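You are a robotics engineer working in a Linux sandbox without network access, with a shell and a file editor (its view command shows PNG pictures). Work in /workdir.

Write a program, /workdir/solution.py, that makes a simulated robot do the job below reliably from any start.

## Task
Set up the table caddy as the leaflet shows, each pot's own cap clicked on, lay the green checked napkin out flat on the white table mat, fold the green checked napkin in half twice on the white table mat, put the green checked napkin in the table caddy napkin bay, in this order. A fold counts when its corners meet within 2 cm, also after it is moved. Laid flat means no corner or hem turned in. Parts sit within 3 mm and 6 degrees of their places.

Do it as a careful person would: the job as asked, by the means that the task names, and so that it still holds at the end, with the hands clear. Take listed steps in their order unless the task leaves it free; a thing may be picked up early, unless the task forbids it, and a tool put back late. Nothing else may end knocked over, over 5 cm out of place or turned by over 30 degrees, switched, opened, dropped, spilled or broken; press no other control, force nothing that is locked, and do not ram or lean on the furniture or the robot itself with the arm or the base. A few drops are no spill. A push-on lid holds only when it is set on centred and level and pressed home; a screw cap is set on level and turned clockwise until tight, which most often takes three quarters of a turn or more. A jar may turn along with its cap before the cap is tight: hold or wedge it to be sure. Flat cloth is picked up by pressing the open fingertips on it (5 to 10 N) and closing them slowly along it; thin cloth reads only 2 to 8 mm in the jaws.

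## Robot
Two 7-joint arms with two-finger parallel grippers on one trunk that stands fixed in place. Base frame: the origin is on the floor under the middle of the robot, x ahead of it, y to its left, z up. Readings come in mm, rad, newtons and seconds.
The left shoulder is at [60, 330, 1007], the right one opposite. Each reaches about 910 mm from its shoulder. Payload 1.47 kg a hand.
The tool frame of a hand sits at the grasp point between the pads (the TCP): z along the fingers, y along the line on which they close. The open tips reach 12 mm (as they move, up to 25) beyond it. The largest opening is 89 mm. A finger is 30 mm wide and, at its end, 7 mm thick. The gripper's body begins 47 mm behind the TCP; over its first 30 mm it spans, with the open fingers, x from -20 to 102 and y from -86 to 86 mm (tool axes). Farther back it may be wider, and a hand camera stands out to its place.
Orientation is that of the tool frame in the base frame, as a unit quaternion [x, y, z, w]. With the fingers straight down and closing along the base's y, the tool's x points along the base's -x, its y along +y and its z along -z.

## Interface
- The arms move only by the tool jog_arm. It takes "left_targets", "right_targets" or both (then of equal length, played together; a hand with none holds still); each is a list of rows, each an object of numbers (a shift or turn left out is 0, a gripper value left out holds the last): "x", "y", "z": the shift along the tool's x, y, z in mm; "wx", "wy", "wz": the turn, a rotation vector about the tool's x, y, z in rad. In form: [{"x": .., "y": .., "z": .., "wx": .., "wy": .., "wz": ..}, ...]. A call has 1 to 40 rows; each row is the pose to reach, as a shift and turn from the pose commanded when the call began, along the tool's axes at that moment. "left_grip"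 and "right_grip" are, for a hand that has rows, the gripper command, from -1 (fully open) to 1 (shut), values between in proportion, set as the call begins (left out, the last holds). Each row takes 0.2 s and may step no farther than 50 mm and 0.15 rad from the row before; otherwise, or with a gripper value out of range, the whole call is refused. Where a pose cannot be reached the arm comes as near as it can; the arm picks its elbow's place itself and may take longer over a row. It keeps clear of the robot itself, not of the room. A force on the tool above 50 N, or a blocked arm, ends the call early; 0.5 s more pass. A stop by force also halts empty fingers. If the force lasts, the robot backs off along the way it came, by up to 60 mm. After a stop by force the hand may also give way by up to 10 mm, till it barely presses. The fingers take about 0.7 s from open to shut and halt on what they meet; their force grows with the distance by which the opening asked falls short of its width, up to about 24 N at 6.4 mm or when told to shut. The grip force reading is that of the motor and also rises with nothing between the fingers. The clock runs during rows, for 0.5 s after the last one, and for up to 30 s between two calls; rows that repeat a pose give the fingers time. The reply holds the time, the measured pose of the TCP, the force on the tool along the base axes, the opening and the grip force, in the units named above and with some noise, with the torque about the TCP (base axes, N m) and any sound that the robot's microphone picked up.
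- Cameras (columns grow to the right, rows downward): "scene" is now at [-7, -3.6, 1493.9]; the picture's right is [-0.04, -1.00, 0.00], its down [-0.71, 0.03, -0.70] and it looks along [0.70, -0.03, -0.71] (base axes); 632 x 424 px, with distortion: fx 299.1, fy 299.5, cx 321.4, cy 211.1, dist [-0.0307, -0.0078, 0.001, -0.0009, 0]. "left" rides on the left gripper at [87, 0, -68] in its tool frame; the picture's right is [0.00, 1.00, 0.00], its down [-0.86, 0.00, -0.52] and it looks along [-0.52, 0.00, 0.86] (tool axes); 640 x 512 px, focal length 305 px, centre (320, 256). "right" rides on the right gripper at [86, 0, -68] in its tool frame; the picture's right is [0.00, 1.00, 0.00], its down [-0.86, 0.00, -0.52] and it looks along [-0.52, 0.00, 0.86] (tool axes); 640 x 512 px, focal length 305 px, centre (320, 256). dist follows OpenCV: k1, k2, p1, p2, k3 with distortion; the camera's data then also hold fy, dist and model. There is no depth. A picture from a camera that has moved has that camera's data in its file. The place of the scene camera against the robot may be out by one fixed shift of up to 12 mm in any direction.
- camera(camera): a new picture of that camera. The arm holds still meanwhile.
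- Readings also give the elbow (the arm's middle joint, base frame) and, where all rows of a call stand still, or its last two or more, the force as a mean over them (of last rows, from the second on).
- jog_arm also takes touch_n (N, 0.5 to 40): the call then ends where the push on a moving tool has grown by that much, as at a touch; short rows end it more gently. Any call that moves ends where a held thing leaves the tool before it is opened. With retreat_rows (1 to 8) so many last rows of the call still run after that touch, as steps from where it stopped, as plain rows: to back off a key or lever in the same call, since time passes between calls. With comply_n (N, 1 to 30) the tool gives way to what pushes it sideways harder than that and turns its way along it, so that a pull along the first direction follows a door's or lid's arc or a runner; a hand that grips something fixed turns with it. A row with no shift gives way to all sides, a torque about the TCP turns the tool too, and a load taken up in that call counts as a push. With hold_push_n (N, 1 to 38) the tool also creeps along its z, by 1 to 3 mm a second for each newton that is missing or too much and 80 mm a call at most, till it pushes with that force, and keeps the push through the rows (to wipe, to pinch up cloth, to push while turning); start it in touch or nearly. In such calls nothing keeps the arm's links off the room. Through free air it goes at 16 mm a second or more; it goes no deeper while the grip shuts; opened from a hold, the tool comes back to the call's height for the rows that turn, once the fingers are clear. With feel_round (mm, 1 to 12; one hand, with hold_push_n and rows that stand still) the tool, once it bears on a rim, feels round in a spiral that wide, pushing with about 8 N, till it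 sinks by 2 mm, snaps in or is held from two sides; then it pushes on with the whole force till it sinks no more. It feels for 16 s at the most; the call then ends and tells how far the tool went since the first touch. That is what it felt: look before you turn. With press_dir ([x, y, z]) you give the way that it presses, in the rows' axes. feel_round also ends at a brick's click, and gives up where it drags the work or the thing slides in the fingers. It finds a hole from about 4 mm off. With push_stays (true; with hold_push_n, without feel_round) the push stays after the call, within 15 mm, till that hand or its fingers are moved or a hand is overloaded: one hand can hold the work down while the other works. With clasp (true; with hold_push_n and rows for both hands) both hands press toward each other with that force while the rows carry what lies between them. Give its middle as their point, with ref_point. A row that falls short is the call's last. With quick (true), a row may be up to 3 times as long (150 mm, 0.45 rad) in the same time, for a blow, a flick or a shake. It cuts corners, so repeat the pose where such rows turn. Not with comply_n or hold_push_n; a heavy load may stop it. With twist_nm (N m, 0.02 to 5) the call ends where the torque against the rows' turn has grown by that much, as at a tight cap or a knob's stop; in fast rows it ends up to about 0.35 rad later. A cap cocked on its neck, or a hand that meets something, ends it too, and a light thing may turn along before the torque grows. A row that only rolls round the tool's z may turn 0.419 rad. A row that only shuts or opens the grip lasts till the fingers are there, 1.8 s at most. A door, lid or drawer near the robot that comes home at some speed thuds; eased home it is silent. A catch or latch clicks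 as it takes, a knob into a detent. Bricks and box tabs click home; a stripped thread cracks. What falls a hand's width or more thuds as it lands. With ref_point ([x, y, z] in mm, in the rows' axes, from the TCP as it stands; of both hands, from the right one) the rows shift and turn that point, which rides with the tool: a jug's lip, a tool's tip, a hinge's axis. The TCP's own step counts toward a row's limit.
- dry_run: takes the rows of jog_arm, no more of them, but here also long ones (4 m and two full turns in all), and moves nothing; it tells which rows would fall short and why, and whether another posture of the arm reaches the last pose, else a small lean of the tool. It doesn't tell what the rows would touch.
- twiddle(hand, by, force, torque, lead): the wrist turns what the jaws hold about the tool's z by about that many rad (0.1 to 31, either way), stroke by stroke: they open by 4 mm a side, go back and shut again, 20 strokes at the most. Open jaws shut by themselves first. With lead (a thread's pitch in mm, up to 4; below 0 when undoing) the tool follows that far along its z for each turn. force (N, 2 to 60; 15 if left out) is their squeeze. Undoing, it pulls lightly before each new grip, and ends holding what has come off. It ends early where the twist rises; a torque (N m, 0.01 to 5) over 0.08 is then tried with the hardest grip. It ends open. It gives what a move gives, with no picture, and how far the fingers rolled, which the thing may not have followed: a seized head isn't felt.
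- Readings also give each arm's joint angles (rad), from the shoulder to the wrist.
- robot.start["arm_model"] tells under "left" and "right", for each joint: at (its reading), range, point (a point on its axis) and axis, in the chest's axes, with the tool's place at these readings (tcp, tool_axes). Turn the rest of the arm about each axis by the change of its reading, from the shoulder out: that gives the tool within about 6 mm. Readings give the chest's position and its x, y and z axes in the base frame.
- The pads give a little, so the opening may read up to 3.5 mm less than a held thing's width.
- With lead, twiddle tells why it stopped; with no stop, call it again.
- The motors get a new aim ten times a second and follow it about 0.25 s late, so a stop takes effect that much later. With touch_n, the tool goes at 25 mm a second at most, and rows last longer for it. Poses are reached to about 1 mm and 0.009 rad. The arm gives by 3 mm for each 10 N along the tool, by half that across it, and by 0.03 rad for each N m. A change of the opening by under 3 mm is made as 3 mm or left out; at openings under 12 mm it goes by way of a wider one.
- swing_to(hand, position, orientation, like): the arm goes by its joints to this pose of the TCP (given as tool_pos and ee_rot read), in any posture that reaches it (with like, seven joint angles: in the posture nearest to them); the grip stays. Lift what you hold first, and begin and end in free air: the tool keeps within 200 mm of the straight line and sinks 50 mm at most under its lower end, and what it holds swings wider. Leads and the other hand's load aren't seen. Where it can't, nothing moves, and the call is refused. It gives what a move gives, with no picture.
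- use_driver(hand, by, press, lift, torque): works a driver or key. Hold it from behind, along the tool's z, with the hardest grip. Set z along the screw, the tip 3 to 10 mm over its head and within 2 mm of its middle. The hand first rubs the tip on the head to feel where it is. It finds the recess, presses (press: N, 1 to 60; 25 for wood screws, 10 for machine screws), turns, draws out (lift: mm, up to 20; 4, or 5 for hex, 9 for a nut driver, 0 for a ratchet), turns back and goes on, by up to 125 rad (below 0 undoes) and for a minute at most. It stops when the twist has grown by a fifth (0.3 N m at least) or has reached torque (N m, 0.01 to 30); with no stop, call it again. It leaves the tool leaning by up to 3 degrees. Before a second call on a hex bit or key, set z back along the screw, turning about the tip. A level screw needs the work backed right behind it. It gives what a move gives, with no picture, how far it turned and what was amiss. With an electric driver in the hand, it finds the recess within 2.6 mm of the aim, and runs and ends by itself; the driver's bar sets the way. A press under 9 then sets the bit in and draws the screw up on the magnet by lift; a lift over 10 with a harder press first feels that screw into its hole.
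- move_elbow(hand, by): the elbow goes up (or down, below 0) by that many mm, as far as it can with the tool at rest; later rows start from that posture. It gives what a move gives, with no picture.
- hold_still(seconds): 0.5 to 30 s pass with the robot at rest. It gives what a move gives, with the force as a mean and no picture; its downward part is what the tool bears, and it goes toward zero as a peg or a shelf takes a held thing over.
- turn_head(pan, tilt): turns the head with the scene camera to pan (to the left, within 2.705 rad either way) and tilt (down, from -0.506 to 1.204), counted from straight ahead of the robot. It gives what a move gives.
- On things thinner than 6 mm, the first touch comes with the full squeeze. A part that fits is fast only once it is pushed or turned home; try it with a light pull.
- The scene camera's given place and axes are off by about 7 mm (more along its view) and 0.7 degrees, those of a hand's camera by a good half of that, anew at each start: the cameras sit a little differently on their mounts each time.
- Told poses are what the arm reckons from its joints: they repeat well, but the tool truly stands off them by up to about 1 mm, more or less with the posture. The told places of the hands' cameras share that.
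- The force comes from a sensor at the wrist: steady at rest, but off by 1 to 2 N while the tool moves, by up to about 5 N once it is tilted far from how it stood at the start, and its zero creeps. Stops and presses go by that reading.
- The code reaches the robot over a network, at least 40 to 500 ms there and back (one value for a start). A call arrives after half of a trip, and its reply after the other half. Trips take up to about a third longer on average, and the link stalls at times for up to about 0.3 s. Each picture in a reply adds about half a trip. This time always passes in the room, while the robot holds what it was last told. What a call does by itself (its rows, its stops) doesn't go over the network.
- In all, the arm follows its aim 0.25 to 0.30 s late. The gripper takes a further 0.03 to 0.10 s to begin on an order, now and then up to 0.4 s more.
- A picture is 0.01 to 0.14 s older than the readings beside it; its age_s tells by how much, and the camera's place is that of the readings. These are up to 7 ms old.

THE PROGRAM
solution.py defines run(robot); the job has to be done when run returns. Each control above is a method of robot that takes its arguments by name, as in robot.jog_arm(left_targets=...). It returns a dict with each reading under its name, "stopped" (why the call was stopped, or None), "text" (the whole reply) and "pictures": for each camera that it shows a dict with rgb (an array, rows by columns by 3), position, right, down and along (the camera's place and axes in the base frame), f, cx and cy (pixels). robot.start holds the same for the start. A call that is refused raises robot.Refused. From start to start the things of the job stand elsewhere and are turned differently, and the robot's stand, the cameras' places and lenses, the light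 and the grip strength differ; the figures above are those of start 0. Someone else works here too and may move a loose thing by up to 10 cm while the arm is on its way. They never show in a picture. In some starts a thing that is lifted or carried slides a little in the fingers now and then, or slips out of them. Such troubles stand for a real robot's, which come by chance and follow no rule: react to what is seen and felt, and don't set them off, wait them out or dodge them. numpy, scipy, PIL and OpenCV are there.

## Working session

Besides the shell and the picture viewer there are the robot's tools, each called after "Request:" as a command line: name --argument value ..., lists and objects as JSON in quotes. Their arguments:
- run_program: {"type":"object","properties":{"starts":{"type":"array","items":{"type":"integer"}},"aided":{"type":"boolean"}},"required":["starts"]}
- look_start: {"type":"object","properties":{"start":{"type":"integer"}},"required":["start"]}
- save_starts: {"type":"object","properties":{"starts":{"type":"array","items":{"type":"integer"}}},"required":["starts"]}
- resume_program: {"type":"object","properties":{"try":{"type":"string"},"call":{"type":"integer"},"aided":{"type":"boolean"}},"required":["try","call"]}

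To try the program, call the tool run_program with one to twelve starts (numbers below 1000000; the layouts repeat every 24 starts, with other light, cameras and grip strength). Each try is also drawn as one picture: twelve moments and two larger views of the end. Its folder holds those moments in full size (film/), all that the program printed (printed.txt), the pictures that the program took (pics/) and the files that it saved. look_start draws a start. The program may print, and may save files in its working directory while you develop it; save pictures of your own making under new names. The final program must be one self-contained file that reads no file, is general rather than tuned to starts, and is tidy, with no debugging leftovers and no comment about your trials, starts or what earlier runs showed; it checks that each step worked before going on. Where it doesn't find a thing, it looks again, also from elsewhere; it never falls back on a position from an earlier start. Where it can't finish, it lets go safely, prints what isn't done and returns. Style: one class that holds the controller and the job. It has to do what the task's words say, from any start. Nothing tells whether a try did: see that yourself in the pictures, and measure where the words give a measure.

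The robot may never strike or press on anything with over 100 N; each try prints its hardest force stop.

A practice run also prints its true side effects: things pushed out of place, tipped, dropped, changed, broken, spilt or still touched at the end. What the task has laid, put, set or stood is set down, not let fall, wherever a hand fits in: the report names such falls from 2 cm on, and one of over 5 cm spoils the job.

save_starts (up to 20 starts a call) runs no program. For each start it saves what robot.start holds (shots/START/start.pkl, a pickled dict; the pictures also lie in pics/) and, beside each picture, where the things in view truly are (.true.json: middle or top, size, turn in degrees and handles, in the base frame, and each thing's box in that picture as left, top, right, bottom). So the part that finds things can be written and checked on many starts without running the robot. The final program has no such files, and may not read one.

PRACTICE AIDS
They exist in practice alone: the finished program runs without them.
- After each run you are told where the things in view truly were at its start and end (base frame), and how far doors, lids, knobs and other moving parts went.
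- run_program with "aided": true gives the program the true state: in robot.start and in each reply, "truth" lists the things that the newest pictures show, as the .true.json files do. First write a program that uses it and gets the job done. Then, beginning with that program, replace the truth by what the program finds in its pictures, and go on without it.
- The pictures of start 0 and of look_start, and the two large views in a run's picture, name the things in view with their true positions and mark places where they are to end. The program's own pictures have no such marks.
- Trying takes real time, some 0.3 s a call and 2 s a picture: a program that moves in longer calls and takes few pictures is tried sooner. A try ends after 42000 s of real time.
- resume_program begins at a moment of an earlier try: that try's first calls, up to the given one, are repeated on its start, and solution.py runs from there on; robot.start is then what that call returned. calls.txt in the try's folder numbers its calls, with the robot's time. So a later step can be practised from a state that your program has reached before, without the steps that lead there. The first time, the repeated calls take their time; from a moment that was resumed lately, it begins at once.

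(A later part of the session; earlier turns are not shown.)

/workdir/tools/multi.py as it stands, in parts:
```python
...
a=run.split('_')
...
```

```bash
cd /workdir && cat src/c_sight.py src/d_caddy.py | head -450
```

```text
    # ------------------------------------------------------------------ sight

    def look(self):
        """A picture from the right hand's camera, with the log of its colours and the hand's state."""
        told = self.call('camera', camera=RIGHT)['pictures'][RIGHT]
        return self.remounted({
            'told': np.array([told[k] for k in ('position', 'right', 'down', 'along')], float),
            'lens': np.array([[told['f'], 0, told['cx']], [0, told.get('fy', told['f']), told['cy']], [0, 0, 1]]),
            'dist': np.array(told.get('dist', np.zeros(5)), float),
            'log': np.log(cv2.GaussianBlur(told['rgb'].astype(np.float32), (0, 0), 0.7) + 12),
            'hand': self.frame(RIGHT), 'opening': self.width(RIGHT)}, self.mount)

    @staticmethod
    def remounted(pic, mount):
        """The picture with its camera's place corrected by a shift and a turn (as a shift at 300 mm)."""
        axes = pic['told'][1:]
        return {**pic, 'eye': pic['told'][0] + mount[:3] @ axes,
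                'axes': Rotation.from_rotvec(mount[3:] / 300).as_matrix() @ axes}

    @staticmethod
    def view_from(eye, yaw, lean=31):
        """The pose that puts the camera at a place; with the full lean it looks straight down."""
        q = pose(eye, eye[2], yaw, lean * toward(yaw))
        return moved(q, -attitude(q).apply(CAMERA))

    @staticmethod
    def project(pic, points):
        seen = (points - pic['eye']) @ pic['axes'].T
        x, y = (np.clip(seen[..., i] / np.maximum(seen[..., 2], 1), -2, 2) for i in (0, 1))
        k1, k2, p1, p2, k3 = pic['dist']
        r = x * x + y * y
        bent = np.stack([x * k + 2 * p1 * x * y + p2 * (r + 2 * x * x), y * k + p1 * (r + 2 * y * y) + 2 * p2 * x * y], -1)
        return bent * pic['lens'].diagonal()[:2] + pic['lens'][:2, 2]

    @staticmethod
    def rays(pic, pixels):
        flat = cv2.undistortPoints(np.asarray(pixels, float)[:, None], pic['lens'], pic['dist'])[:, 0]
        return flat @ pic['axes'][:2] + pic['axes'][2]

    @staticmethod
    def sample(image, pixels):
        pixels = np.asarray(pixels, np.float32)
        values = cv2.remap(image, pixels.reshape(-1, pixels.shape[-2], 2), None, cv2.INTER_LINEAR,
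                           borderMode=cv2.BORDER_REPLICATE)
        return values.reshape(pixels.shape[:-1] + image.shape[2:])

    def in_view(self, pic, points):
        """Which points lie in the picture and are not behind the hand's own fingers."""
        pixels = self.project(pic, points)
        rows, columns = pic['log'].shape[:2]
        clear = (pixels > 2).all(-1) & (pixels < [columns - 3, 0.91 * rows]).all(-1)
        tcp, turn = pic['hand']
        eye, way = (pic['eye'] - tcp) @ turn.as_matrix(), (points - pic['eye']) @ turn.as_matrix()
        for face in (17, 6, -6, -17):
            _, across, along = np.moveaxis(eye + way * (face - eye[0]) / np.minimum(way[..., :1], -1e-3), -1, 0)
            beside = np.abs(across) - pic['opening'] / 2
            clear &= ~((along < TIP) & (beside > -1.5) & (beside < 12 + 0.8 * (TIP - along)))
        return clear

    def plan_view(self, pic, image, z):
        """The image laid on the table grid at a height, and which of the grid the picture shows."""
        points = np.dstack([GRID, np.full(GRID.shape[:2], z)])
        return self.sample(image, self.project(pic, points)), self.in_view(pic, points)

    @staticmethod
    def tint(pic, colour):
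        """How much each pixel has a part's colour, from 0 to 1."""
        red, green, blue = np.moveaxis(pic['log'], 2, 0)
        if colour == 'white':
            share = np.minimum((blue - np.median(blue) - 0.35) / 0.2, (blue - red + 0.5) / 0.15)
        else:
            share = (red - green - 0.45) / 0.15 if colour == 'red' else (green - red - 0.02) / 0.12
        return np.clip(share, 0, 1).astype(np.float32)

    @staticmethod
    def ring_mean(plan, inner, outer):
        size = int(outer / CELL) + 1
        radius = np.hypot(*np.mgrid[-size:size + 1, -size:size + 1]) * CELL
        kernel = ((radius >= inner) & (radius <= outer)).astype(np.float32)
        return cv2.filter2D(plan.astype(np.float32), -1, kernel / kernel.sum())

    def top_map(self, pics, kind, colour, foot):
        """For each place, how well such a thing's top fits there in all pictures that show the place."""
        z, maps = foot + SHAPES[kind][-1][0][1], []
        for pic in pics:
            if kind == 'well':
                plan, shown = self.plan_view(pic, pic['log'][..., 1], z)
                fits = np.minimum(2 * (self.ring_mean(plan, 20, 25) - self.ring_mean(plan, 10, 17)), 1)
            else:
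                plan, shown = self.plan_view(pic, self.tint(pic, colour), z)
                filled = cv2.morphologyEx(plan, cv2.MORPH_CLOSE, np.ones((13, 13)))
                fits = self.ring_mean(filled, 0, 14) - 0.7 * self.ring_mean(plan, 19, 24)
            maps.append(np.where(self.ring_mean(shown, 0, 18) > 0.8, fits, 9))
        views = np.sum(np.array(maps) < 9, axis=0)
        weight = np.select([views == 0, views < min(2, len(pics))], [0, 0.3 if kind == 'pot' else 0.8], 1)
        return (np.maximum(np.min(maps, axis=0), 0) * weight).astype(np.float32)

    def outline(self, pic, kind, foot, turn):
        """Pixels along a round thing's visible edges, and their outward normals."""
        pixels, normals = np.zeros((0, 2)), np.zeros((0, 2))
        for piece in SHAPES[kind]:
            rings = foot + turn.apply(np.vstack([radius * CIRCLE + z * UP for radius, z in piece]))
            hull = cv2.convexHull(self.project(pic, rings).astype(np.float32))[:, 0]
            sides = np.roll(hull, -1, axis=0) - hull
            ends = np.r_[0, np.cumsum(np.linalg.norm(sides, axis=1))]
            walked = np.arange(0, ends[-1], 2.5)
            side = np.searchsorted(ends, walked, 'right') - 1
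            along = sides[side] / np.diff(ends)[side, None]
            edge, outward = hull[side] + along * (walked - ends[side])[:, None], along[:, ::-1] * [1, -1]
            bare = (pixels @ outward.T - (edge * outward).sum(1) > -1).any(1)
            pixels, normals = np.vstack([pixels[bare], edge]), np.vstack([normals[bare], outward])
        return pixels, normals

    def fit(self, pic, kind, foot, reach, rise=0., turn=Rotation.identity()):
        """Move a thing's outline onto the picture's edges. Returns its foot and the edges' support."""
        guess = foot = np.array(foot, float)
        for scale in (1, 0.4, 0.12):
            if not self.in_view(pic, foot + turn.apply(SHAPES[kind][-1][0][1] * UP + 12 * CIRCLE)).any():
                return foot, 0.
            pixels, normals = self.outline(pic, kind, foot, turn)
            sight = foot + turn.apply(0.7 * SHAPES[kind][0][-1][1] * UP) - pic['eye']
            depth = sight @ pic['axes'][2]
            points = pic['eye'] + self.rays(pic, pixels) * depth
            shown = self.in_view(pic, points)
            if shown.mean() < 0.5:
                return foot, 0.
            pixels, normals, points = pixels[shown], normals[shown], points[shown]
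            slopes = np.array([((self.project(pic, points + axis) - pixels) * normals).sum(1) for axis in np.eye(3)])
            steps = np.linspace(-scale, scale, 15)
            shifts = np.stack(np.meshgrid(steps * reach, steps * reach, steps * rise if rise else 0), -1).reshape(-1, 3)
            shifts[:, :2] += shifts[:, 2:] * sight[:2] / sight[2]
            offsets = shifts @ slopes
            line = np.arange(offsets.min() - 1, offsets.max() + 1, 0.25)
            half = max(0.7, reach * scale * pic['lens'][0, 0] / depth / 7)
            outer, inner = (self.sample(pic['log'], pixels[:, None] + (line + d)[:, None] * normals[:, None])
                            for d in (half, -half))
            contrast = np.linalg.norm(outer - inner, axis=2)
            edges = contrast / (contrast + 0.3)
            support = edges[np.arange(len(pixels)), np.rint((offsets - line[0]) * 4).astype(int)].mean(1)
            best = np.argmax(support - 0.005 * np.linalg.norm(foot + shifts - guess, axis=1))
            foot = foot + shifts[best]
        return foot, support[best]

    def match(self, pic, kind, colour, foot, reach, rise=0.):
        """The foot of such a thing near a place, and by how much the picture bears it out."""
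        foot, support = self.fit(pic, kind, foot, reach, rise)
        top = foot + SHAPES[kind][-1][0][1] * UP

        def ring(image, radius):
            return self.sample(image, self.project(pic, top + radius * CIRCLE)).mean()

        if kind == 'well':
            likely = ring(pic['log'][..., 1], 22) - ring(pic['log'][..., 1], 15) > 0.2
        else:
            likely = ring(self.tint(pic, colour), 13.3) > 0.3
        return foot, max(support - 0.27, 0) if likely else 0

    def confirm(self, pic, kind, colour, foot, reach=7., rise=0.):
        """The thing's exact foot if the picture shows it near there, else None."""
        foot, merit = self.match(pic, kind, colour, foot, reach, rise)
        return foot if merit else None

    def hole_heading(self, pic, colour, foot):
        """The direction from a cap's middle to its hole, or to one of its ring of holes."""
        count, distance = CAP_HOLES[colour]
        ring = np.c_[toward(np.arange(360.)).T, np.zeros(360)]
        points = foot + 14 * UP + (distance + np.linspace(-1, 1, 5))[:, None, None] * ring
        shade = self.sample(pic['log'].mean(2), self.project(pic, points)).mean(0).reshape(count, -1).mean(0)
        return float(np.argmin(gaussian_filter1d(shade, 6, mode='wrap') - gaussian_filter1d(shade, 25, mode='wrap')))

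    # ------------------------------------------------------------------ finding the caddy and its parts

    def slot(self, index, kind=None):
        """The foot of what tops a well, or of such a thing once it is there."""
        middle, inward = self.caddy
        z = {'well': RIM, 'sunk pot': FLOOR, 'cap': CAP_SEAT}[kind or self.slots[index]]
        return np.r_[middle + (1 - index) * WELL_PITCH * toward(inward + 90), z]

    def bay(self):
        """The middle of the napkin bay."""
        return self.caddy[0] + WELLS_TO_BAY * toward(self.caddy[1])

    def find_caddy(self, pics, least=2):
        """Search for the row of wells, with what stands in them. Returns whether so many tops were found."""
        feet = {'well': RIM, 'sunk pot': FLOOR, 'cap': CAP_SEAT}
        maps = [self.top_map(pics, kind, colour, feet[kind]) for kind, colour in zip(self.slots, COLOURS)]
        best = (0.3, None)
        for inward in range(-60, 61, 2):
            dx, dy = toward(inward + 90) * WELL_PITCH / CELL
            row = np.prod([cv2.warpAffine(m, np.array([[1, 0, k * dy], [0, 1, k * dx]]), m.shape[::-1])
                           for m, k in zip(maps, (-1, 0, 1))], axis=0) ** (1 / 3)
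            if row.max() > best[0]:
                best = (row.max(), (GRID.reshape(-1, 2)[row.argmax()], inward))
        if best[1] is None:
            return False
        before, self.caddy = self.caddy, best[1]
        if any(self.track_caddy(pic, least) for pic in pics):
            return True
        self.caddy = before
        return False

    def track_caddy(self, pic, least):
        """Correct the caddy's place if the picture shows at least so many wells' tops near it."""
        found = {i: self.confirm(pic, self.slots[i], COLOURS[i], self.slot(i)) for i in range(3)}
        found = {i: foot[:2] for i, foot in found.items() if foot is not None}
        if len(found) < least:
            return False
        inward = heading(found[min(found)] - found[max(found)]) - 90 if len(found) > 1 else self.caddy[1]
        self.caddy = (np.mean([xy - (1 - i) * WELL_PITCH * toward(inward + 90) for i, xy in found.items()], axis=0), inward)
        return True

    def find_parts(self, pics):
        """Search for the pots and caps that are still loose."""
        self.parts = {}
        for index, colour in enumerate(COLOURS):
            pot = self.slot(index)
            for kind in {'well': ('pot', 'cap'), 'sunk pot': ('cap',), 'cap': ()}[self.slots[index]]:
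                tops = self.top_map(pics, kind, colour, BOARD)
                tops[np.linalg.norm(GRID - pot[:2], axis=2) < 35] = 0
                best = 0
                for _ in range(5):
                    likeness, foot = tops.max(), np.r_[GRID.reshape(-1, 2)[tops.argmax()], BOARD]
                    tops[np.linalg.norm(GRID - foot[:2], axis=2) < 25] = 0
                    found = [self.match(pic, kind, colour, foot, 10) for pic in pics if likeness > 0.25]
                    merit = likeness * sum(merit for _, merit in found)
                    if merit > best:
                        best, self.parts[kind, colour] = merit, np.median([f for f, m in found if m], axis=0)
                pot = self.parts.get((kind, colour), pot)

    def calibrate(self, pics):
        """Work out how the camera sits on the hand from how the wells and parts agree between pictures."""
        things = [('well', None, self.slot(i)) for i in range(3)] + [(*key, foot) for key, foot in self.parts.items()]
        feet = np.array([foot for _, _, foot in things])
        tops = np.array([SHAPES[kind][0][-1][1] * UP for kind, _, _ in things])
        for reach in (10, 4):
            sightings = []
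            for pic in (self.remounted(p, self.mount) for p in pics):
                found = {i: self.confirm(pic, kind, colour, feet[i], reach) for i, (kind, colour, _) in enumerate(things)
                         if self.in_view(pic, feet[i] + tops[i] + 20 * CIRCLE).all()}
                sightings += [(pic, i, self.project(pic, foot + tops[i])) for i, foot in found.items() if foot is not None]

            def misfit(v):
                points = np.c_[v[6:].reshape(-1, 2), feet[:, 2]] + tops
                return np.concatenate([v[:6] / 15] + [self.project(self.remounted(pic, v[:6]), points[i]) - pixel
                                                      for pic, i, pixel in sightings])

            solution = least_squares(misfit, np.r_[self.mount, feet[:, :2].ravel()], loss='soft_l1', f_scale=0.5).x
            self.mount, feet[:, :2] = solution[:6], solution[6:].reshape(-1, 2)

    def survey(self, need=None):
        """Look at the caddy and the loose parts from three sides, and from elsewhere while one is missing."""
        self.rise([RIGHT], 880)
        for aside in ((0, 0), (0, -90), (10, 130), (-50, 290)):
            pics = []
            for eye, yaw, lean in (((660, -340, 1060), -70, 31), ((720, -460, 1040), 0, 22), ((690, -270, 1060), 90, 22)):
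                self.move({RIGHT: [self.view_from(moved(np.array(eye, float), aside), yaw, lean)]},
                          None if self.carried else WIDE, span=None)
                pics.append(self.look())
            if not self.find_caddy(pics) and (need is None or self.caddy is None):
                continue
            self.find_parts(pics)
            if not self.mount.any():
                self.calibrate(pics)
                pics = [self.remounted(pic, self.mount) for pic in pics]
                self.find_caddy(pics)
                self.find_parts(pics)
            if need is None or need in self.parts:
                return
        raise RuntimeError('the %s was not found' % (' '.join(need[::-1]) if need else 'caddy'))

    # ------------------------------------------------------------------ pots and caps

    def grip_pose(self, point, goal, turn):
        """The least tilted pose that grips a round part at a point and, turned, also reaches its goal."""
        for tilt in range(0, 36, 2):
            for swerve in (0, -15, 15, -30, -45, -60):
                yaw = self.board_yaw + swerve
                ends = [pose(p, p[2], a, tilt * toward(a)) for p, a in ((point, yaw), (goal, yaw + turn))]
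                if all(self.posture(RIGHT, raised(q, dz))[0] < 618 for q in ends for dz in (0, 90)):
                    return ends[0]
        raise RuntimeError('a part is out of reach')

    def wanted_turn(self, pic=None, colour=None, foot=None, usual=None):
        """How far a part is to be turned: from the board's way to the caddy's, a cap with its holes in line."""
        usual = self.caddy[1] + 90 - self.board_yaw if usual is None else usual
        if pic is None:
            return usual
        holes = self.caddy[1] - 90 - self.hole_heading(pic, colour, foot)
        return usual + wrap(holes - usual, 360 / CAP_HOLES[colour][0])

    def held_foot(self):
        tcp, turn = self.frame(RIGHT)
        return tcp + turn.apply(self.carried[0])

    def carrying_pose(self, foot, turn=0.):
        """The pose that brings the held part's foot to a place, turned about the vertical."""
        q = self.at(RIGHT)
        q = pose(foot, foot[2], q[3] + turn, np.linalg.norm(q[4:]) * toward(heading(q[4:]) + turn))
        return moved(q, attitude(q).apply(TIP * UP - self.carried[0]))

    def check_held(self):
        if not 30 < self.width(RIGHT) < 40:
            raise RuntimeError('the part is not in the fingers')

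    def pick_part(self, kind, colour):
        """Grip a loose pot or cap. Returns how far it is to be turned."""
        if (kind, colour) not in self.parts:
            self.survey((kind, colour))
        foot = self.parts.pop((kind, colour))
        hold = (27 if kind == 'pot' else 2) * UP
        goal = self.slot(COLOURS.index(colour), 'sunk pot' if kind == 'pot' else 'cap') + hold
        turn = self.wanted_turn()
        q = self.grip_pose(foot + hold, goal, turn)
        hover = pose(q, foot[2] + (100 if kind == 'pot' else 75), q[3], q[4:])
        self.rise([RIGHT], 850)
        self.move({RIGHT: [pose(q, max(hover[2], 850), q[3], q[4:]), hover]}, 58, span=None)
        pic = self.look()
        foot = self.confirm(pic, kind, colour, foot, 8, 12)
        if foot is None:
            raise RuntimeError(f'the {colour} {kind} is not where it was seen')
        level = min((TABLE, BOARD, RIM), key=lambda z: abs(z - foot[2]))
        if abs(level - foot[2]) < 5:
            foot = pic['eye'] + (foot - pic['eye']) * (level - pic['eye'][2]) / (foot[2] - pic['eye'][2])
            foot = self.fit(pic, kind, foot, 3)[0]
        if kind == 'cap':
            turn = self.wanted_turn(pic, colour, foot)
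        q = self.grip_pose(foot + hold, goal, turn)
        q = raised(q, 0 if kind == 'pot' else 13 * np.sin(np.radians(np.linalg.norm(q[4:]))))
        self.move({RIGHT: [raised(q, 45 if kind == 'pot' else 24)]}, step=30, span=None)
        if kind == 'pot':
            blocked = self.shift({RIGHT: q[:3] - self.at(RIGHT)[:3]}, 8, touch_n=5)
        else:
            self.shift({RIGHT: q[:3] - self.at(RIGHT)[:3] - (8 if foot[2] < RIM + 5 else 0) * UP}, 12, touch_n=3)
            blocked = self.at(RIGHT)[2] > q[2] + 5
            if foot[2] < RIM + 5:
                self.shift({RIGHT: 3.5 * UP})
        if blocked:
            raise RuntimeError(f'the fingers met something above the {colour} {kind}')
        self.grip(RIGHT, 0)
        self.check_held()
        tcp, tool = self.frame(RIGHT)
        self.carried = (tool.inv().apply(foot - tcp) * [1, 0, 1], q)
        return turn

    def carry(self, foot, turn, low):
        """Take the held part to a place, at the low height where no pot stands in the way."""
        start = self.held_foot()
        way = np.linspace(start[:2], foot[:2], 30)
        pots = [xy for (kind, _), xy in self.parts.items() if kind == 'pot']
        pots += [self.slot(i) for i in range(3) if self.slots[i] != 'well']
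        z = 826 if any(gap(p, pot) < 50 for p in way for pot in pots) else low
        self.move({RIGHT: [self.carrying_pose(np.r_[start[:2], max(z, start[2])]),
                           self.carrying_pose(np.r_[foot[:2], z], turn)]}, step=35, span=None)
        self.check_held()

    def seat_part(self, kind, colour, turn):
        """Put the held pot in its well, or the held cap on its pot, and let go."""
        index = COLOURS.index(colour)
        rim, seat, push = (RIM, FLOOR, 6) if kind == 'pot' else (FLOOR + 60, CAP_SEAT + 1, 13)
        yaw = self.at(RIGHT)[3] + turn - self.caddy[1]
        for _ in range(4):
            aim = yaw + self.caddy[1]
            self.carry(self.slot(index)[:2] - 34 * toward(aim), aim - self.at(RIGHT)[3], rim + 20)
            pic = self.look()
            target = self.confirm(pic, self.slots[index], colour, self.slot(index), 9)
            if target is None:
                self.survey()
                self.move({RIGHT: [pose(self.slot(index), 900, aim, np.linalg.norm(self.carried[1][4:]) * toward(aim))]}, span=None)
                continue
            self.track_caddy(pic, 1)
            foot, support = self.fit(pic, kind, self.held_foot(), 6, 9)
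            if support > 0.25:
                tcp, tool = self.frame(RIGHT)
                self.carried = (tool.inv().apply(foot - tcp), self.carried[1])
            turn = self.wanted_turn(pic, colour, foot, 0.) if kind == 'cap' else 0.
            self.move({RIGHT: [self.carrying_pose(np.r_[target[:2], z], turn) for z in (foot[2], rim + 4)]}, step=25, span=None)
            self.shift({RIGHT: np.r_[target[:2], seat - 4] - self.held_foot()}, 9, touch_n=push)
            if self.held_foot()[2] > seat + 4:
                self.shift({RIGHT: 0 * UP}, 2, hold_push_n=max(push, 10), press_dir=self.press_down(RIGHT), feel_round=4)
            self.check_held()
            if self.held_foot()[2] < seat + 4:
                self.grip(RIGHT, 52)
                self.carried = None
                return
        raise RuntimeError(f'the {colour} {kind} did not go into its place')

    def put_pot(self, colour):
        index = COLOURS.index(colour)
        self.seat_part('pot', colour, self.pick_part('pot', colour))
        self.rise([RIGHT], 850)
        if self.confirm(self.look(), 'sunk pot', colour, self.slot(index, 'sunk pot'), 6) is None:
            raise RuntimeError(f'the {colour} pot is not standing in its well')
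        self.slots[index] = 'sunk pot'

    def put_cap(self, colour):
        """Set a cap on its pot, turn its holes in line and press it till it clicks."""
        index = COLOURS.index(colour)
        turn = self.pick_part('cap', colour)
        self.heard_snap = False
        self.seat_part('cap', colour, turn)
        q = self.at(RIGHT)
        for tries_left in (2, 1, 0):
            self.rise([RIGHT], 860)
            pic = self.look()
            foot = self.confirm(pic, 'cap', colour, self.slot(index, 'cap') + UP, 6)
            if foot is None:
                raise RuntimeError(f'the {colour} cap is not sitting on its pot')
            turn = self.wanted_turn(pic, colour, foot, 0.)
            if abs(turn) < 3.5 or not tries_left:
                break
            self.move({RIGHT: [pose(foot, q[2] + dz, q[3], q[4:]) for dz in (30, 0)]}, step=25, span=None)
            self.grip(RIGHT, 0)
            q = pose(foot, q[2], q[3] + turn, np.linalg.norm(q[4:]) * toward(heading(q[4:]) + turn))
            self.move({RIGHT: [q]}, span=None)
            self.grip(RIGHT, 52)
        self.move({RIGHT: [pose(foot, foot[2] + dz, q[3]) for dz in (45, 19)]}, 0, step=25, span=625, wait=2)
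        for force in (30, 40, 40):
            self.shift({RIGHT: -24 * UP}, 14, touch_n=force)
            pressed = self.at(RIGHT)[2] < CAP_SEAT + 18
            if self.heard_snap:
                break
        self.rise([RIGHT], 860)
        if not (self.heard_snap and pressed):
            self.parts['cap', colour] = foot
            raise RuntimeError(f'the {colour} cap did not click on')
        self.slots[index] = 'cap'
```

```bash
cd /workdir; ls tools dev; cat tools/multi.py; cat tools/story.py
```

```text
dev:
base.py
c1.py
c2.py
c3.py
c4.py
c5.py
core.py
e1.py
e10.py
e11.py
e2.py
e3.py
e4.py
e5.py
e6.py
e7.py
e8.py
e9.py
fit.py
hook.py
k1.py
k2.py
k3.py
p1.py
vis.py
which.py

tools:
build.sh
caddymoves.py
corners.py
ears.py
geo.py
ik.py
kites.py
logs.sh
mock.py
multi.py
offline.py
picks.py
shapes.py
sheet.py
stage.py
starts.py
story.py
import sys,glob,pickle,cv2,numpy as np,re
sys.path.insert(0,'/workdir/tools')
from geo import *
# multi.py run cols scale mode idx...   (mode: raw | ortho) rows=idx, cols=starts
run=sys.argv[1]; cols=int(sys.argv[2]); sc=float(sys.argv[3]); mode=sys.argv[4]
a=run.split('_')
ds=sorted(glob.glob(f'/workdir/runs/{int(a[0]):03d}_*'),key=lambda d:int(re.findall(r'\d+',d)[-1]))
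if len(a)>1: ds=[d for d in ds if d.split('start')[-1] in a[1:]]
ims=[]
for key in sys.argv[5:]:
  for d in ds:
    fs=sorted(glob.glob(d+'/p[0-9]*.pkl'),key=lambda f:int(re.findall(r'/p(\d+)',f)[-1]))
    if key.lstrip('-').isdigit(): sel=[fs[int(key)-(int(key)>0)]] if abs(int(key))<=len(fs) else []
    elif key.endswith('$'): sel=[f for f in fs if key[:-1] in f.split('/')[-1]][-1:]
    else: sel=[f for f in fs if key in f.split('/')[-1]]
    for f in sel:
        D=pickle.load(open(f,'rb'))
        if mode!='raw':
            box=(490,950,-130,450) if mode=='ortho' else tuple(map(int,mode.split(',')))
            c=ortho(D['pic'],*box,743,sc)[:,:,::-1].copy()
            for t in D.get('truth') or []:
                for i,q in enumerate(t.get('own_corners',[])):
                    uv=(int((box[3]-q[1])*sc),int((box[1]-q[0])*sc)); cv2.circle(c,uv,3,(0,0,255),-1); cv2.putText(c,str(i),uv,0,0.5,(0,0,255),1)
        else:
            im=D['pic']['rgb'][:,:,::-1]
            c=np.zeros((512,640,3),np.uint8); c[:im.shape[0],:im.shape[1]]=im
            c=cv2.resize(c,None,fx=sc,fy=sc,interpolation=cv2.INTER_CUBIC if sc>1 else cv2.INTER_AREA)
        cv2.putText(c,d.split('start')[-1]+' '+f.split('/')[-1][:-4],(4,16),0,0.55,(0,255,255),1); ims.append(c)
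while len(ims)%cols: ims.append(ims[0]*0)
cv2.imwrite('/workdir/view/a.png',np.vstack([np.hstack(ims[i:i+cols]) for i in range(0,len(ims),cols)]))
import sys,glob,re,ast,numpy as np
# story.py RUN [starts]: one line per start with the main events
for d in sorted(glob.glob(f'/workdir/runs/{int(sys.argv[1]):03d}_*'),key=lambda d:int(re.findall(r'\d+',d)[-1])):
    s=d.split('start')[-1]
    if len(sys.argv)>2 and s not in sys.argv[2].split(','): continue
    out=[]; last=''; n=0
    for l in open(d+'/log.txt'):
        m=re.match(r'#(\d+) t=(\d+) (\S+)',l)
        if m: n=m[1]; last=m[3]
        m=re.match(r'\s+look p(\d+)_',l)
        if m: p=m[1]
        m=re.match(r'\s+napkin (\S+) (\[\[.*\]\]) (\S+) (\S+)',l)
        if m:
            K=np.array(ast.literal_eval(m[2])); D=np.linalg.norm(K[:,None]-K[None],axis=2)
            v={'flat':min(D[i,(i+1)%4] for i in range(4)),'fold1':min(max(D[0,1],D[2,3]),max(D[0,3],D[1,2])),'fold2':D.max(),'end':D.max(),'laid':float(m[3])*100}.get(m[1])
            if v is not None: out.append(f'{m[1]}{p}={v:.0f}')
        if 'KITE' in l: out.append('k'+l.split()[-1])
        if 'STRETCH 350' in l: out.append('s'+l.split()[-1])
        if 'ROUND' in l: out.append('\n   ROUND')
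        if 'DONE' in l or 'Done.' in l: out.append('DONE')
        if l.startswith('>>> Trouble'):
            t=l[13:].strip()
            for a,b in (('not lie as','SHAPE'),('do not meet','MEET'),('left the tool','SLIP'),('not in the fing','EMPTY'),('neighbouring','NEIGH'),('out of reach','REACH'),('blocked','BLOCK'),('would not open','NOOPEN'),('second corner','NO2ND'),('not found','LOST')):
                if a in t: t=b
            out.append(f'[{t[:40]} #{n} {last.split("<")[-1] if t not in ("SHAPE","MEET","REACH","NEIGH","NOOPEN","NO2ND","LOST") else ""}]'.replace(' ]',']'))
    print(s,' '.join(out))
```

```bash
cd /workdir && python3 tools/story.py 28 | cut -c1-900; python3 tools/multi.py 28_12_13_16_23_18_20_15_17_19_14_21_22 6 0.55 490,950,-200,450 p$(ls runs/028_start12 | grep kite | head -1 | cut -c2-3)_zzz 2>/dev/null; ls runs/028_start12 | head -60 | tr '\n' ' '
```

```text
12 [EMPTY #50 grip] 
   ROUND k406 s313 laid30=84 flat31=325 fold132=7 fold235=7 end38=11 DONE 
   ROUND k256 k243 k388 s293 laid49=87 flat50=328 fold151=8 fold254=11 end57=10 DONE
13 [SLIP #26 carry] [SLIP #53 carry] 
   ROUND k404 s306 laid34=84 flat35=326 fold136=8 fold239=8 end42=12 DONE 
   ROUND k247 k293 k394 [EMPTY #303 pinch] k406 [REACH #320] k405 k342 s305 laid58=64 [SHAPE #363] k423 s293 laid62=86 [SHAPE #401] k365 s302 laid67=79 flat68=297 [SHAPE #450]
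14 
   ROUND k414 s305 laid27=84 flat28=325 fold129=4 fold232=9 end35=58 [MEET #207] k412 s303 laid44=86 flat45=324 fold146=13 [MEET #286] [EMPTY #297 pinch] k294 k270 k287 k336 s262 [NEIGH #369] k350 s262 [NEIGH #393] k348 k339 [EMPTY #430 stretch] 
   ROUND k286 k347 s269 [NEIGH #482] k356 [EMPTY #504 pinch] k338 k362 s325 laid68=73 [SHAPE #547] k378 s270 laid73=74 [REACH #587] k385 s291 laid78=63 [SHAPE #627]
15 
   ROUND k397 s307 laid28=83 flat29=322 fold130=9 fold233=16 [MEET #194] k172 [EMPTY #218 pinch] k307 k378 [BLOCK #254 carry_cloth] k383 s288 laid41=78 [SHAPE #284] k382 s260 [NEIGH #319] k377 [REACH #324] k375 k298 k273 k345 [BLOCK #379 carry_cloth] k371 s282 laid53=80 [SHAPE #409] 
   ROUND k341 s301 laid58=80 [SHAPE #449] k392 [REACH #463] k397 [REACH #469] k404 k329 s259 [NEIGH #507] k291 k314 k391 [REACH #539] [NOOPEN #543] k377 s279 laid71=67 [SHAPE #586]
16 [EMPTY #50 grip] 
   ROUND k316 k296 [SLIP #147 trail] k383 s265 [NEIGH #185] k313 k297 k362 [REACH #216] k337 s251 [NEIGH #241] k305 k379 s300 laid41=85 flat42=285 [SHAPE #292] s296 laid45=83 flat46=289 [SHAPE #323] s297 laid49=83 flat50=288 [SHAPE #354] 
   ROUND k392 s305 laid54=82 [SHAPE #392] k375 s309 laid59=85 flat60=286 [SHAPE #441] s291 laid63=80 [SHAPE #463]
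17 
   ROUND k401 [BLOCK #129 carry_cloth] k411 s305 laid29=82 flat30=303 [SHAPE #168] s301 laid33=86 flat34=325 fold135=8 fold238=11 end41=15 [MEET #259] k223 k350 s288 laid51=71 [SHAPE #330] k338 s282 laid55=80 [REACH #368] 
   ROUND k425 s315 laid59=88 flat60=298 [SHAPE #415] s297 laid63=87 flat64=298 [SHAPE #446] s296 laid67=87 flat68=299 [SHAPE #477]
18 
   ROUND k380 s294 laid26=78 [SHAPE #130] k403 s299 laid30=84 flat31=309 fold132=36 fold235=23 [MEET #219] k278 k395 s294 laid40=84 flat41=315 fold142=27 [MEET #292] k315 k276 k281 k283 k329 [REACH #358] k302 k300 [NOOPEN #381] 
   ROUND k318 k305 k284 k286 k266 k313 k286 [NOOPEN #477] k389 s272 laid62=71 [SHAPE #514] k347 s309 laid66=85 flat67=301 [SHAPE #561]
19 
   ROUND k398 [BLOCK #123 carry_cloth] k409 s308 laid28=84 flat29=327 fold130=9 fold233=10 end36=18 DONE 
   ROUND k247 k325 [BLOCK #276 carry_cloth] k300 k283 k370 s282 laid49=83 flat50=291 [SHAPE #341] s295 laid53=89 flat54=294 [SHAPE #372] s309 laid57=83 [SHAPE #394]
20 
   ROUND k374 s304 laid26=84 flat27=325 fold128=6 fold231=12 end34=167 [SHAPE #201] k256 k296 k239 [SLIP #273 trail] k270 k295 k317 k320 k337 s288 laid51=80 flat52=305 [SHAPE #372] s301 laid55=85 flat56=309 [SHAPE #403] 
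   ROUND s302 laid60=88 flat61=310 [SHAPE #436] k325 [REACH #452] k312 k327 s311 laid68=76 [SHAPE #495] k376 s300 laid73=84 flat74=324 [SHAPE #544]
21 
   ROUND k396 s306 laid26=85 flat27=326 fold128=8 fold231=13 end34=23 [MEET #200] k213 k334 s283 laid44=76 [SHAPE #270] k311 k320 k393 s295 laid50=81 [SHAPE #335] k395 s304 laid55=84 [SHAPE #375] 
   ROUND k434 s306 laid60=86 flat61=321 fold162=30 [MEET #437] k319 k289 k286 k252 k332 [NO2ND #516] k304 k340 s299 laid73=76 [SHAPE #560] k426 s304 laid77=85 flat78=301 [SHAPE #607]
22 
   ROUND k394 s304 laid26=85 flat27=327 fold128=9 fold231=9 end34=11 DONE 
   ROUND k237 k404 s298 laid44=76 [SHAPE #267] k369 s266 [NEIGH #302] k370 s267 [NEIGH #326] k373 k222 k286 k294 k290 [NOOPEN #389] k280 k279 k277 k291 k306 k338 s272 laid64=72 [SHAPE #491]
23 
   ROUND k314 k292 k393 [EMPTY #148 stretch] k243 k294 k292 k279 k332 s271 laid35=71 flat36=198 [SHAPE #253] k314 k347 s290 laid41=21 [LOST #312] [LOST #324] 
   ROUND [LOST #336] [LOST #348] [LOST #360]
calls.txt film film.png log.txt p01_survey.pkl p02_survey.pkl p03_survey.pkl p04_pick_part.pkl p05_seat_part.pkl p06_put_pot.pkl p07_pick_part.pkl p08_seat_part.pkl p09_put_pot.pkl p10_pick_part.pkl p11_seat_part.pkl p12_put_pot.pkl p13_pick_part.pkl p14_survey.pkl p15_survey.pkl p16_survey.pkl p17_pick_part.pkl p18_seat_part.pkl p19_put_cap.pkl p20_pick_part.pkl p21_seat_part.pkl p22_put_cap.pkl p23_pick_part.pkl p24_seat_part.pkl p25_put_cap.pkl p26_look_down.pkl p27_look_down.pkl p28_kite.pkl p29_mid.pkl p30_laid.pkl p31_flat.pkl p32_fold1.pkl p33_turned.pkl p34_edge2.pkl p35_fold2.pkl p36_edge.pkl p37_put_in_bay.pkl p38_end.pkl p39_look_down.pkl p40_look_down.pkl p41_look_down.pkl p42_look_down.pkl p43_look_down.pkl p44_look_down.pkl p45_kite.pkl p46_kite.pkl p47_kite.pkl p48_mid.pkl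 p49_laid.pkl p50_flat.pkl p51_fold1.pkl p52_turned.pkl p53_edge2.pkl p54_fold2.pkl p55_edge.pkl p56_put_in_bay.pkl 
```

```bash
cd /workdir && python3 - <<'E'
s=open('tools/multi.py').read()
s=s.replace("    elif key.endswith('$')","    elif key.endswith('^'): sel=[f for f in fs if key[:-1] in f.split('/')[-1]][:1]\n    elif key.endswith('$')")
open('tools/multi.py','w').write(s)
E
python3 tools/multi.py 28 6 0.62 490,900,-230,430 'kite^'
```

```text
(no output)
```

View /workdir/view/a.png

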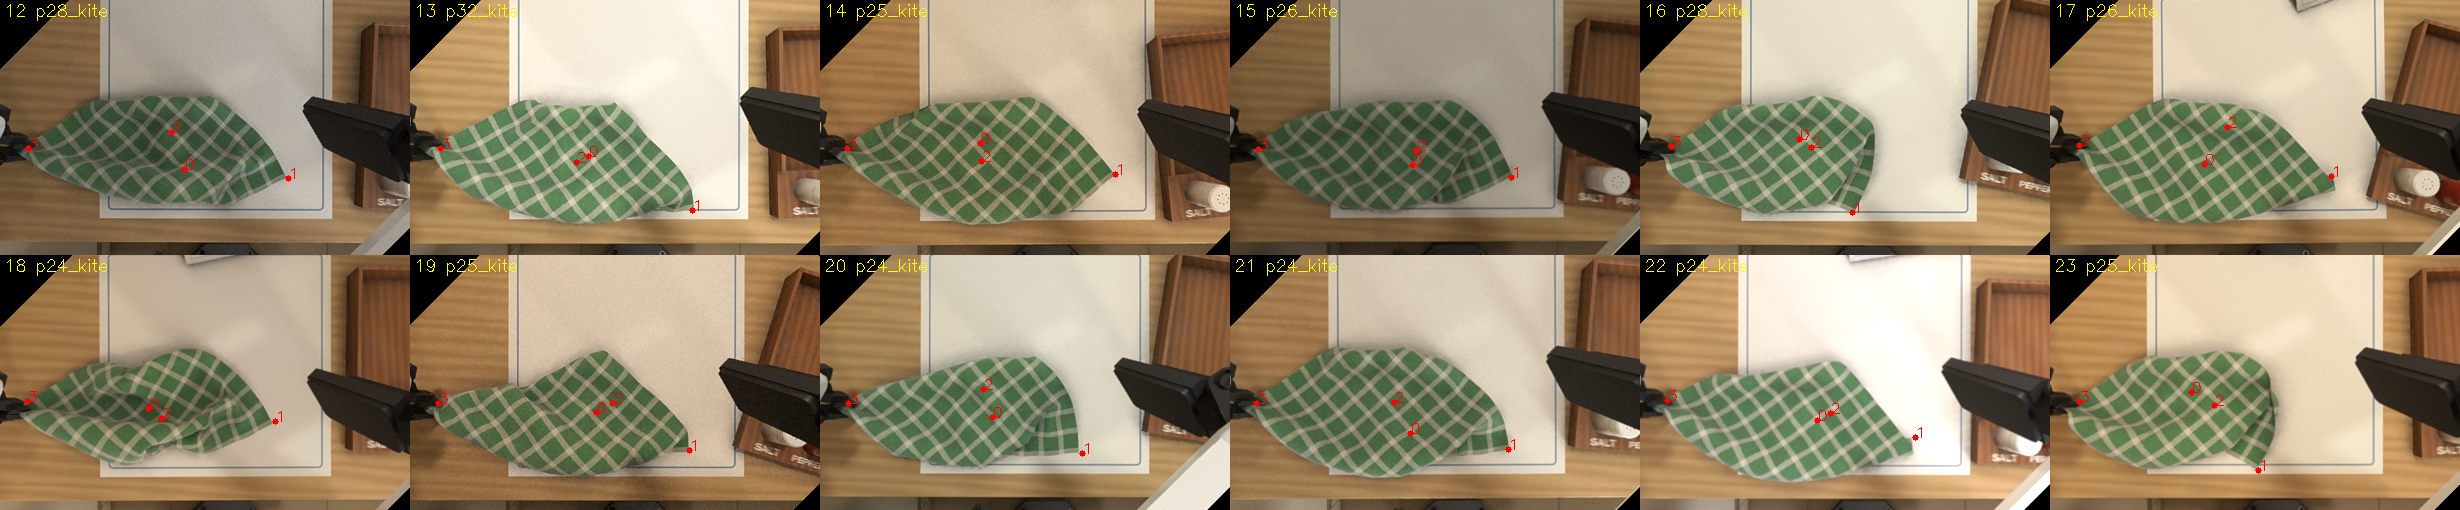

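```bash
cd /workdir && grep -n "def trail" -A14 old/src26/g_napkin.py; grep -n "def take_first\|def take_tip\|def open_out" -A16 old/src26/g_napkin.py | head -70; python3 tools/multi.py 26 6 0.62 490,900,-230,430 'kite^'; cp view/a.png view/b.png;  python3 tools/multi.py 25 6 0.62 490,900,-230,430 'kite^'; python3 -c "
import cv2,numpy as np
cv2.imwrite('view/a.png',np.vstack([cv2.imread('view/b.png'),cv2.imread('view/a.png')]))"
```

```text
17:    def open_out(self):
18-        """Hold the kite's far hem too and lay the napkin down away from the robot, which bares a second corner."""
19-        _, outline = self.see_napkin(self.mat - (75, -20))
20-        tail = outline[np.linalg.norm(outline - self.at(LEFT)[:2], axis=1).argmax()]
21-        along = unit(self.walk(outline, tail, 90) - self.walk(outline, tail, 20))
22-        inward = toward(heading(along) + 90)
23-        straight = 90
24-        while straight < 200 and abs((self.walk(outline, tail, straight + 10) - self.walk(outline, tail, 50)) @ inward) < 12:
25-            straight += 10
26-        self.pinch({RIGHT: (self.walk(outline, tail, max(80, straight - 35)) + 15 * inward, heading(along))}, 50)
27-        y, yaws = self.mat[1] + 60, (30, 10)
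28-        self.carry_cloth([[moved(self.at(h), (-15, 0, 120)) for h in HANDS], self.abreast(610, y, 1050, 290, yaws)])
29-        apart = self.stretch(420) - 8
30-        self.carry_cloth([self.abreast(self.edge + dx, y + dy, z, apart, yaws) for dx, dy, z in
31-                          ((-25, 0, 1010), (-25, 0, 950), (95, 0, 890), (285, 10, 790), (345, 10, 760))], 38)
32-        self.move({RIGHT: [moved(self.at(RIGHT), (-25, -10, 60))]}, 60, wait=1)
33-
```

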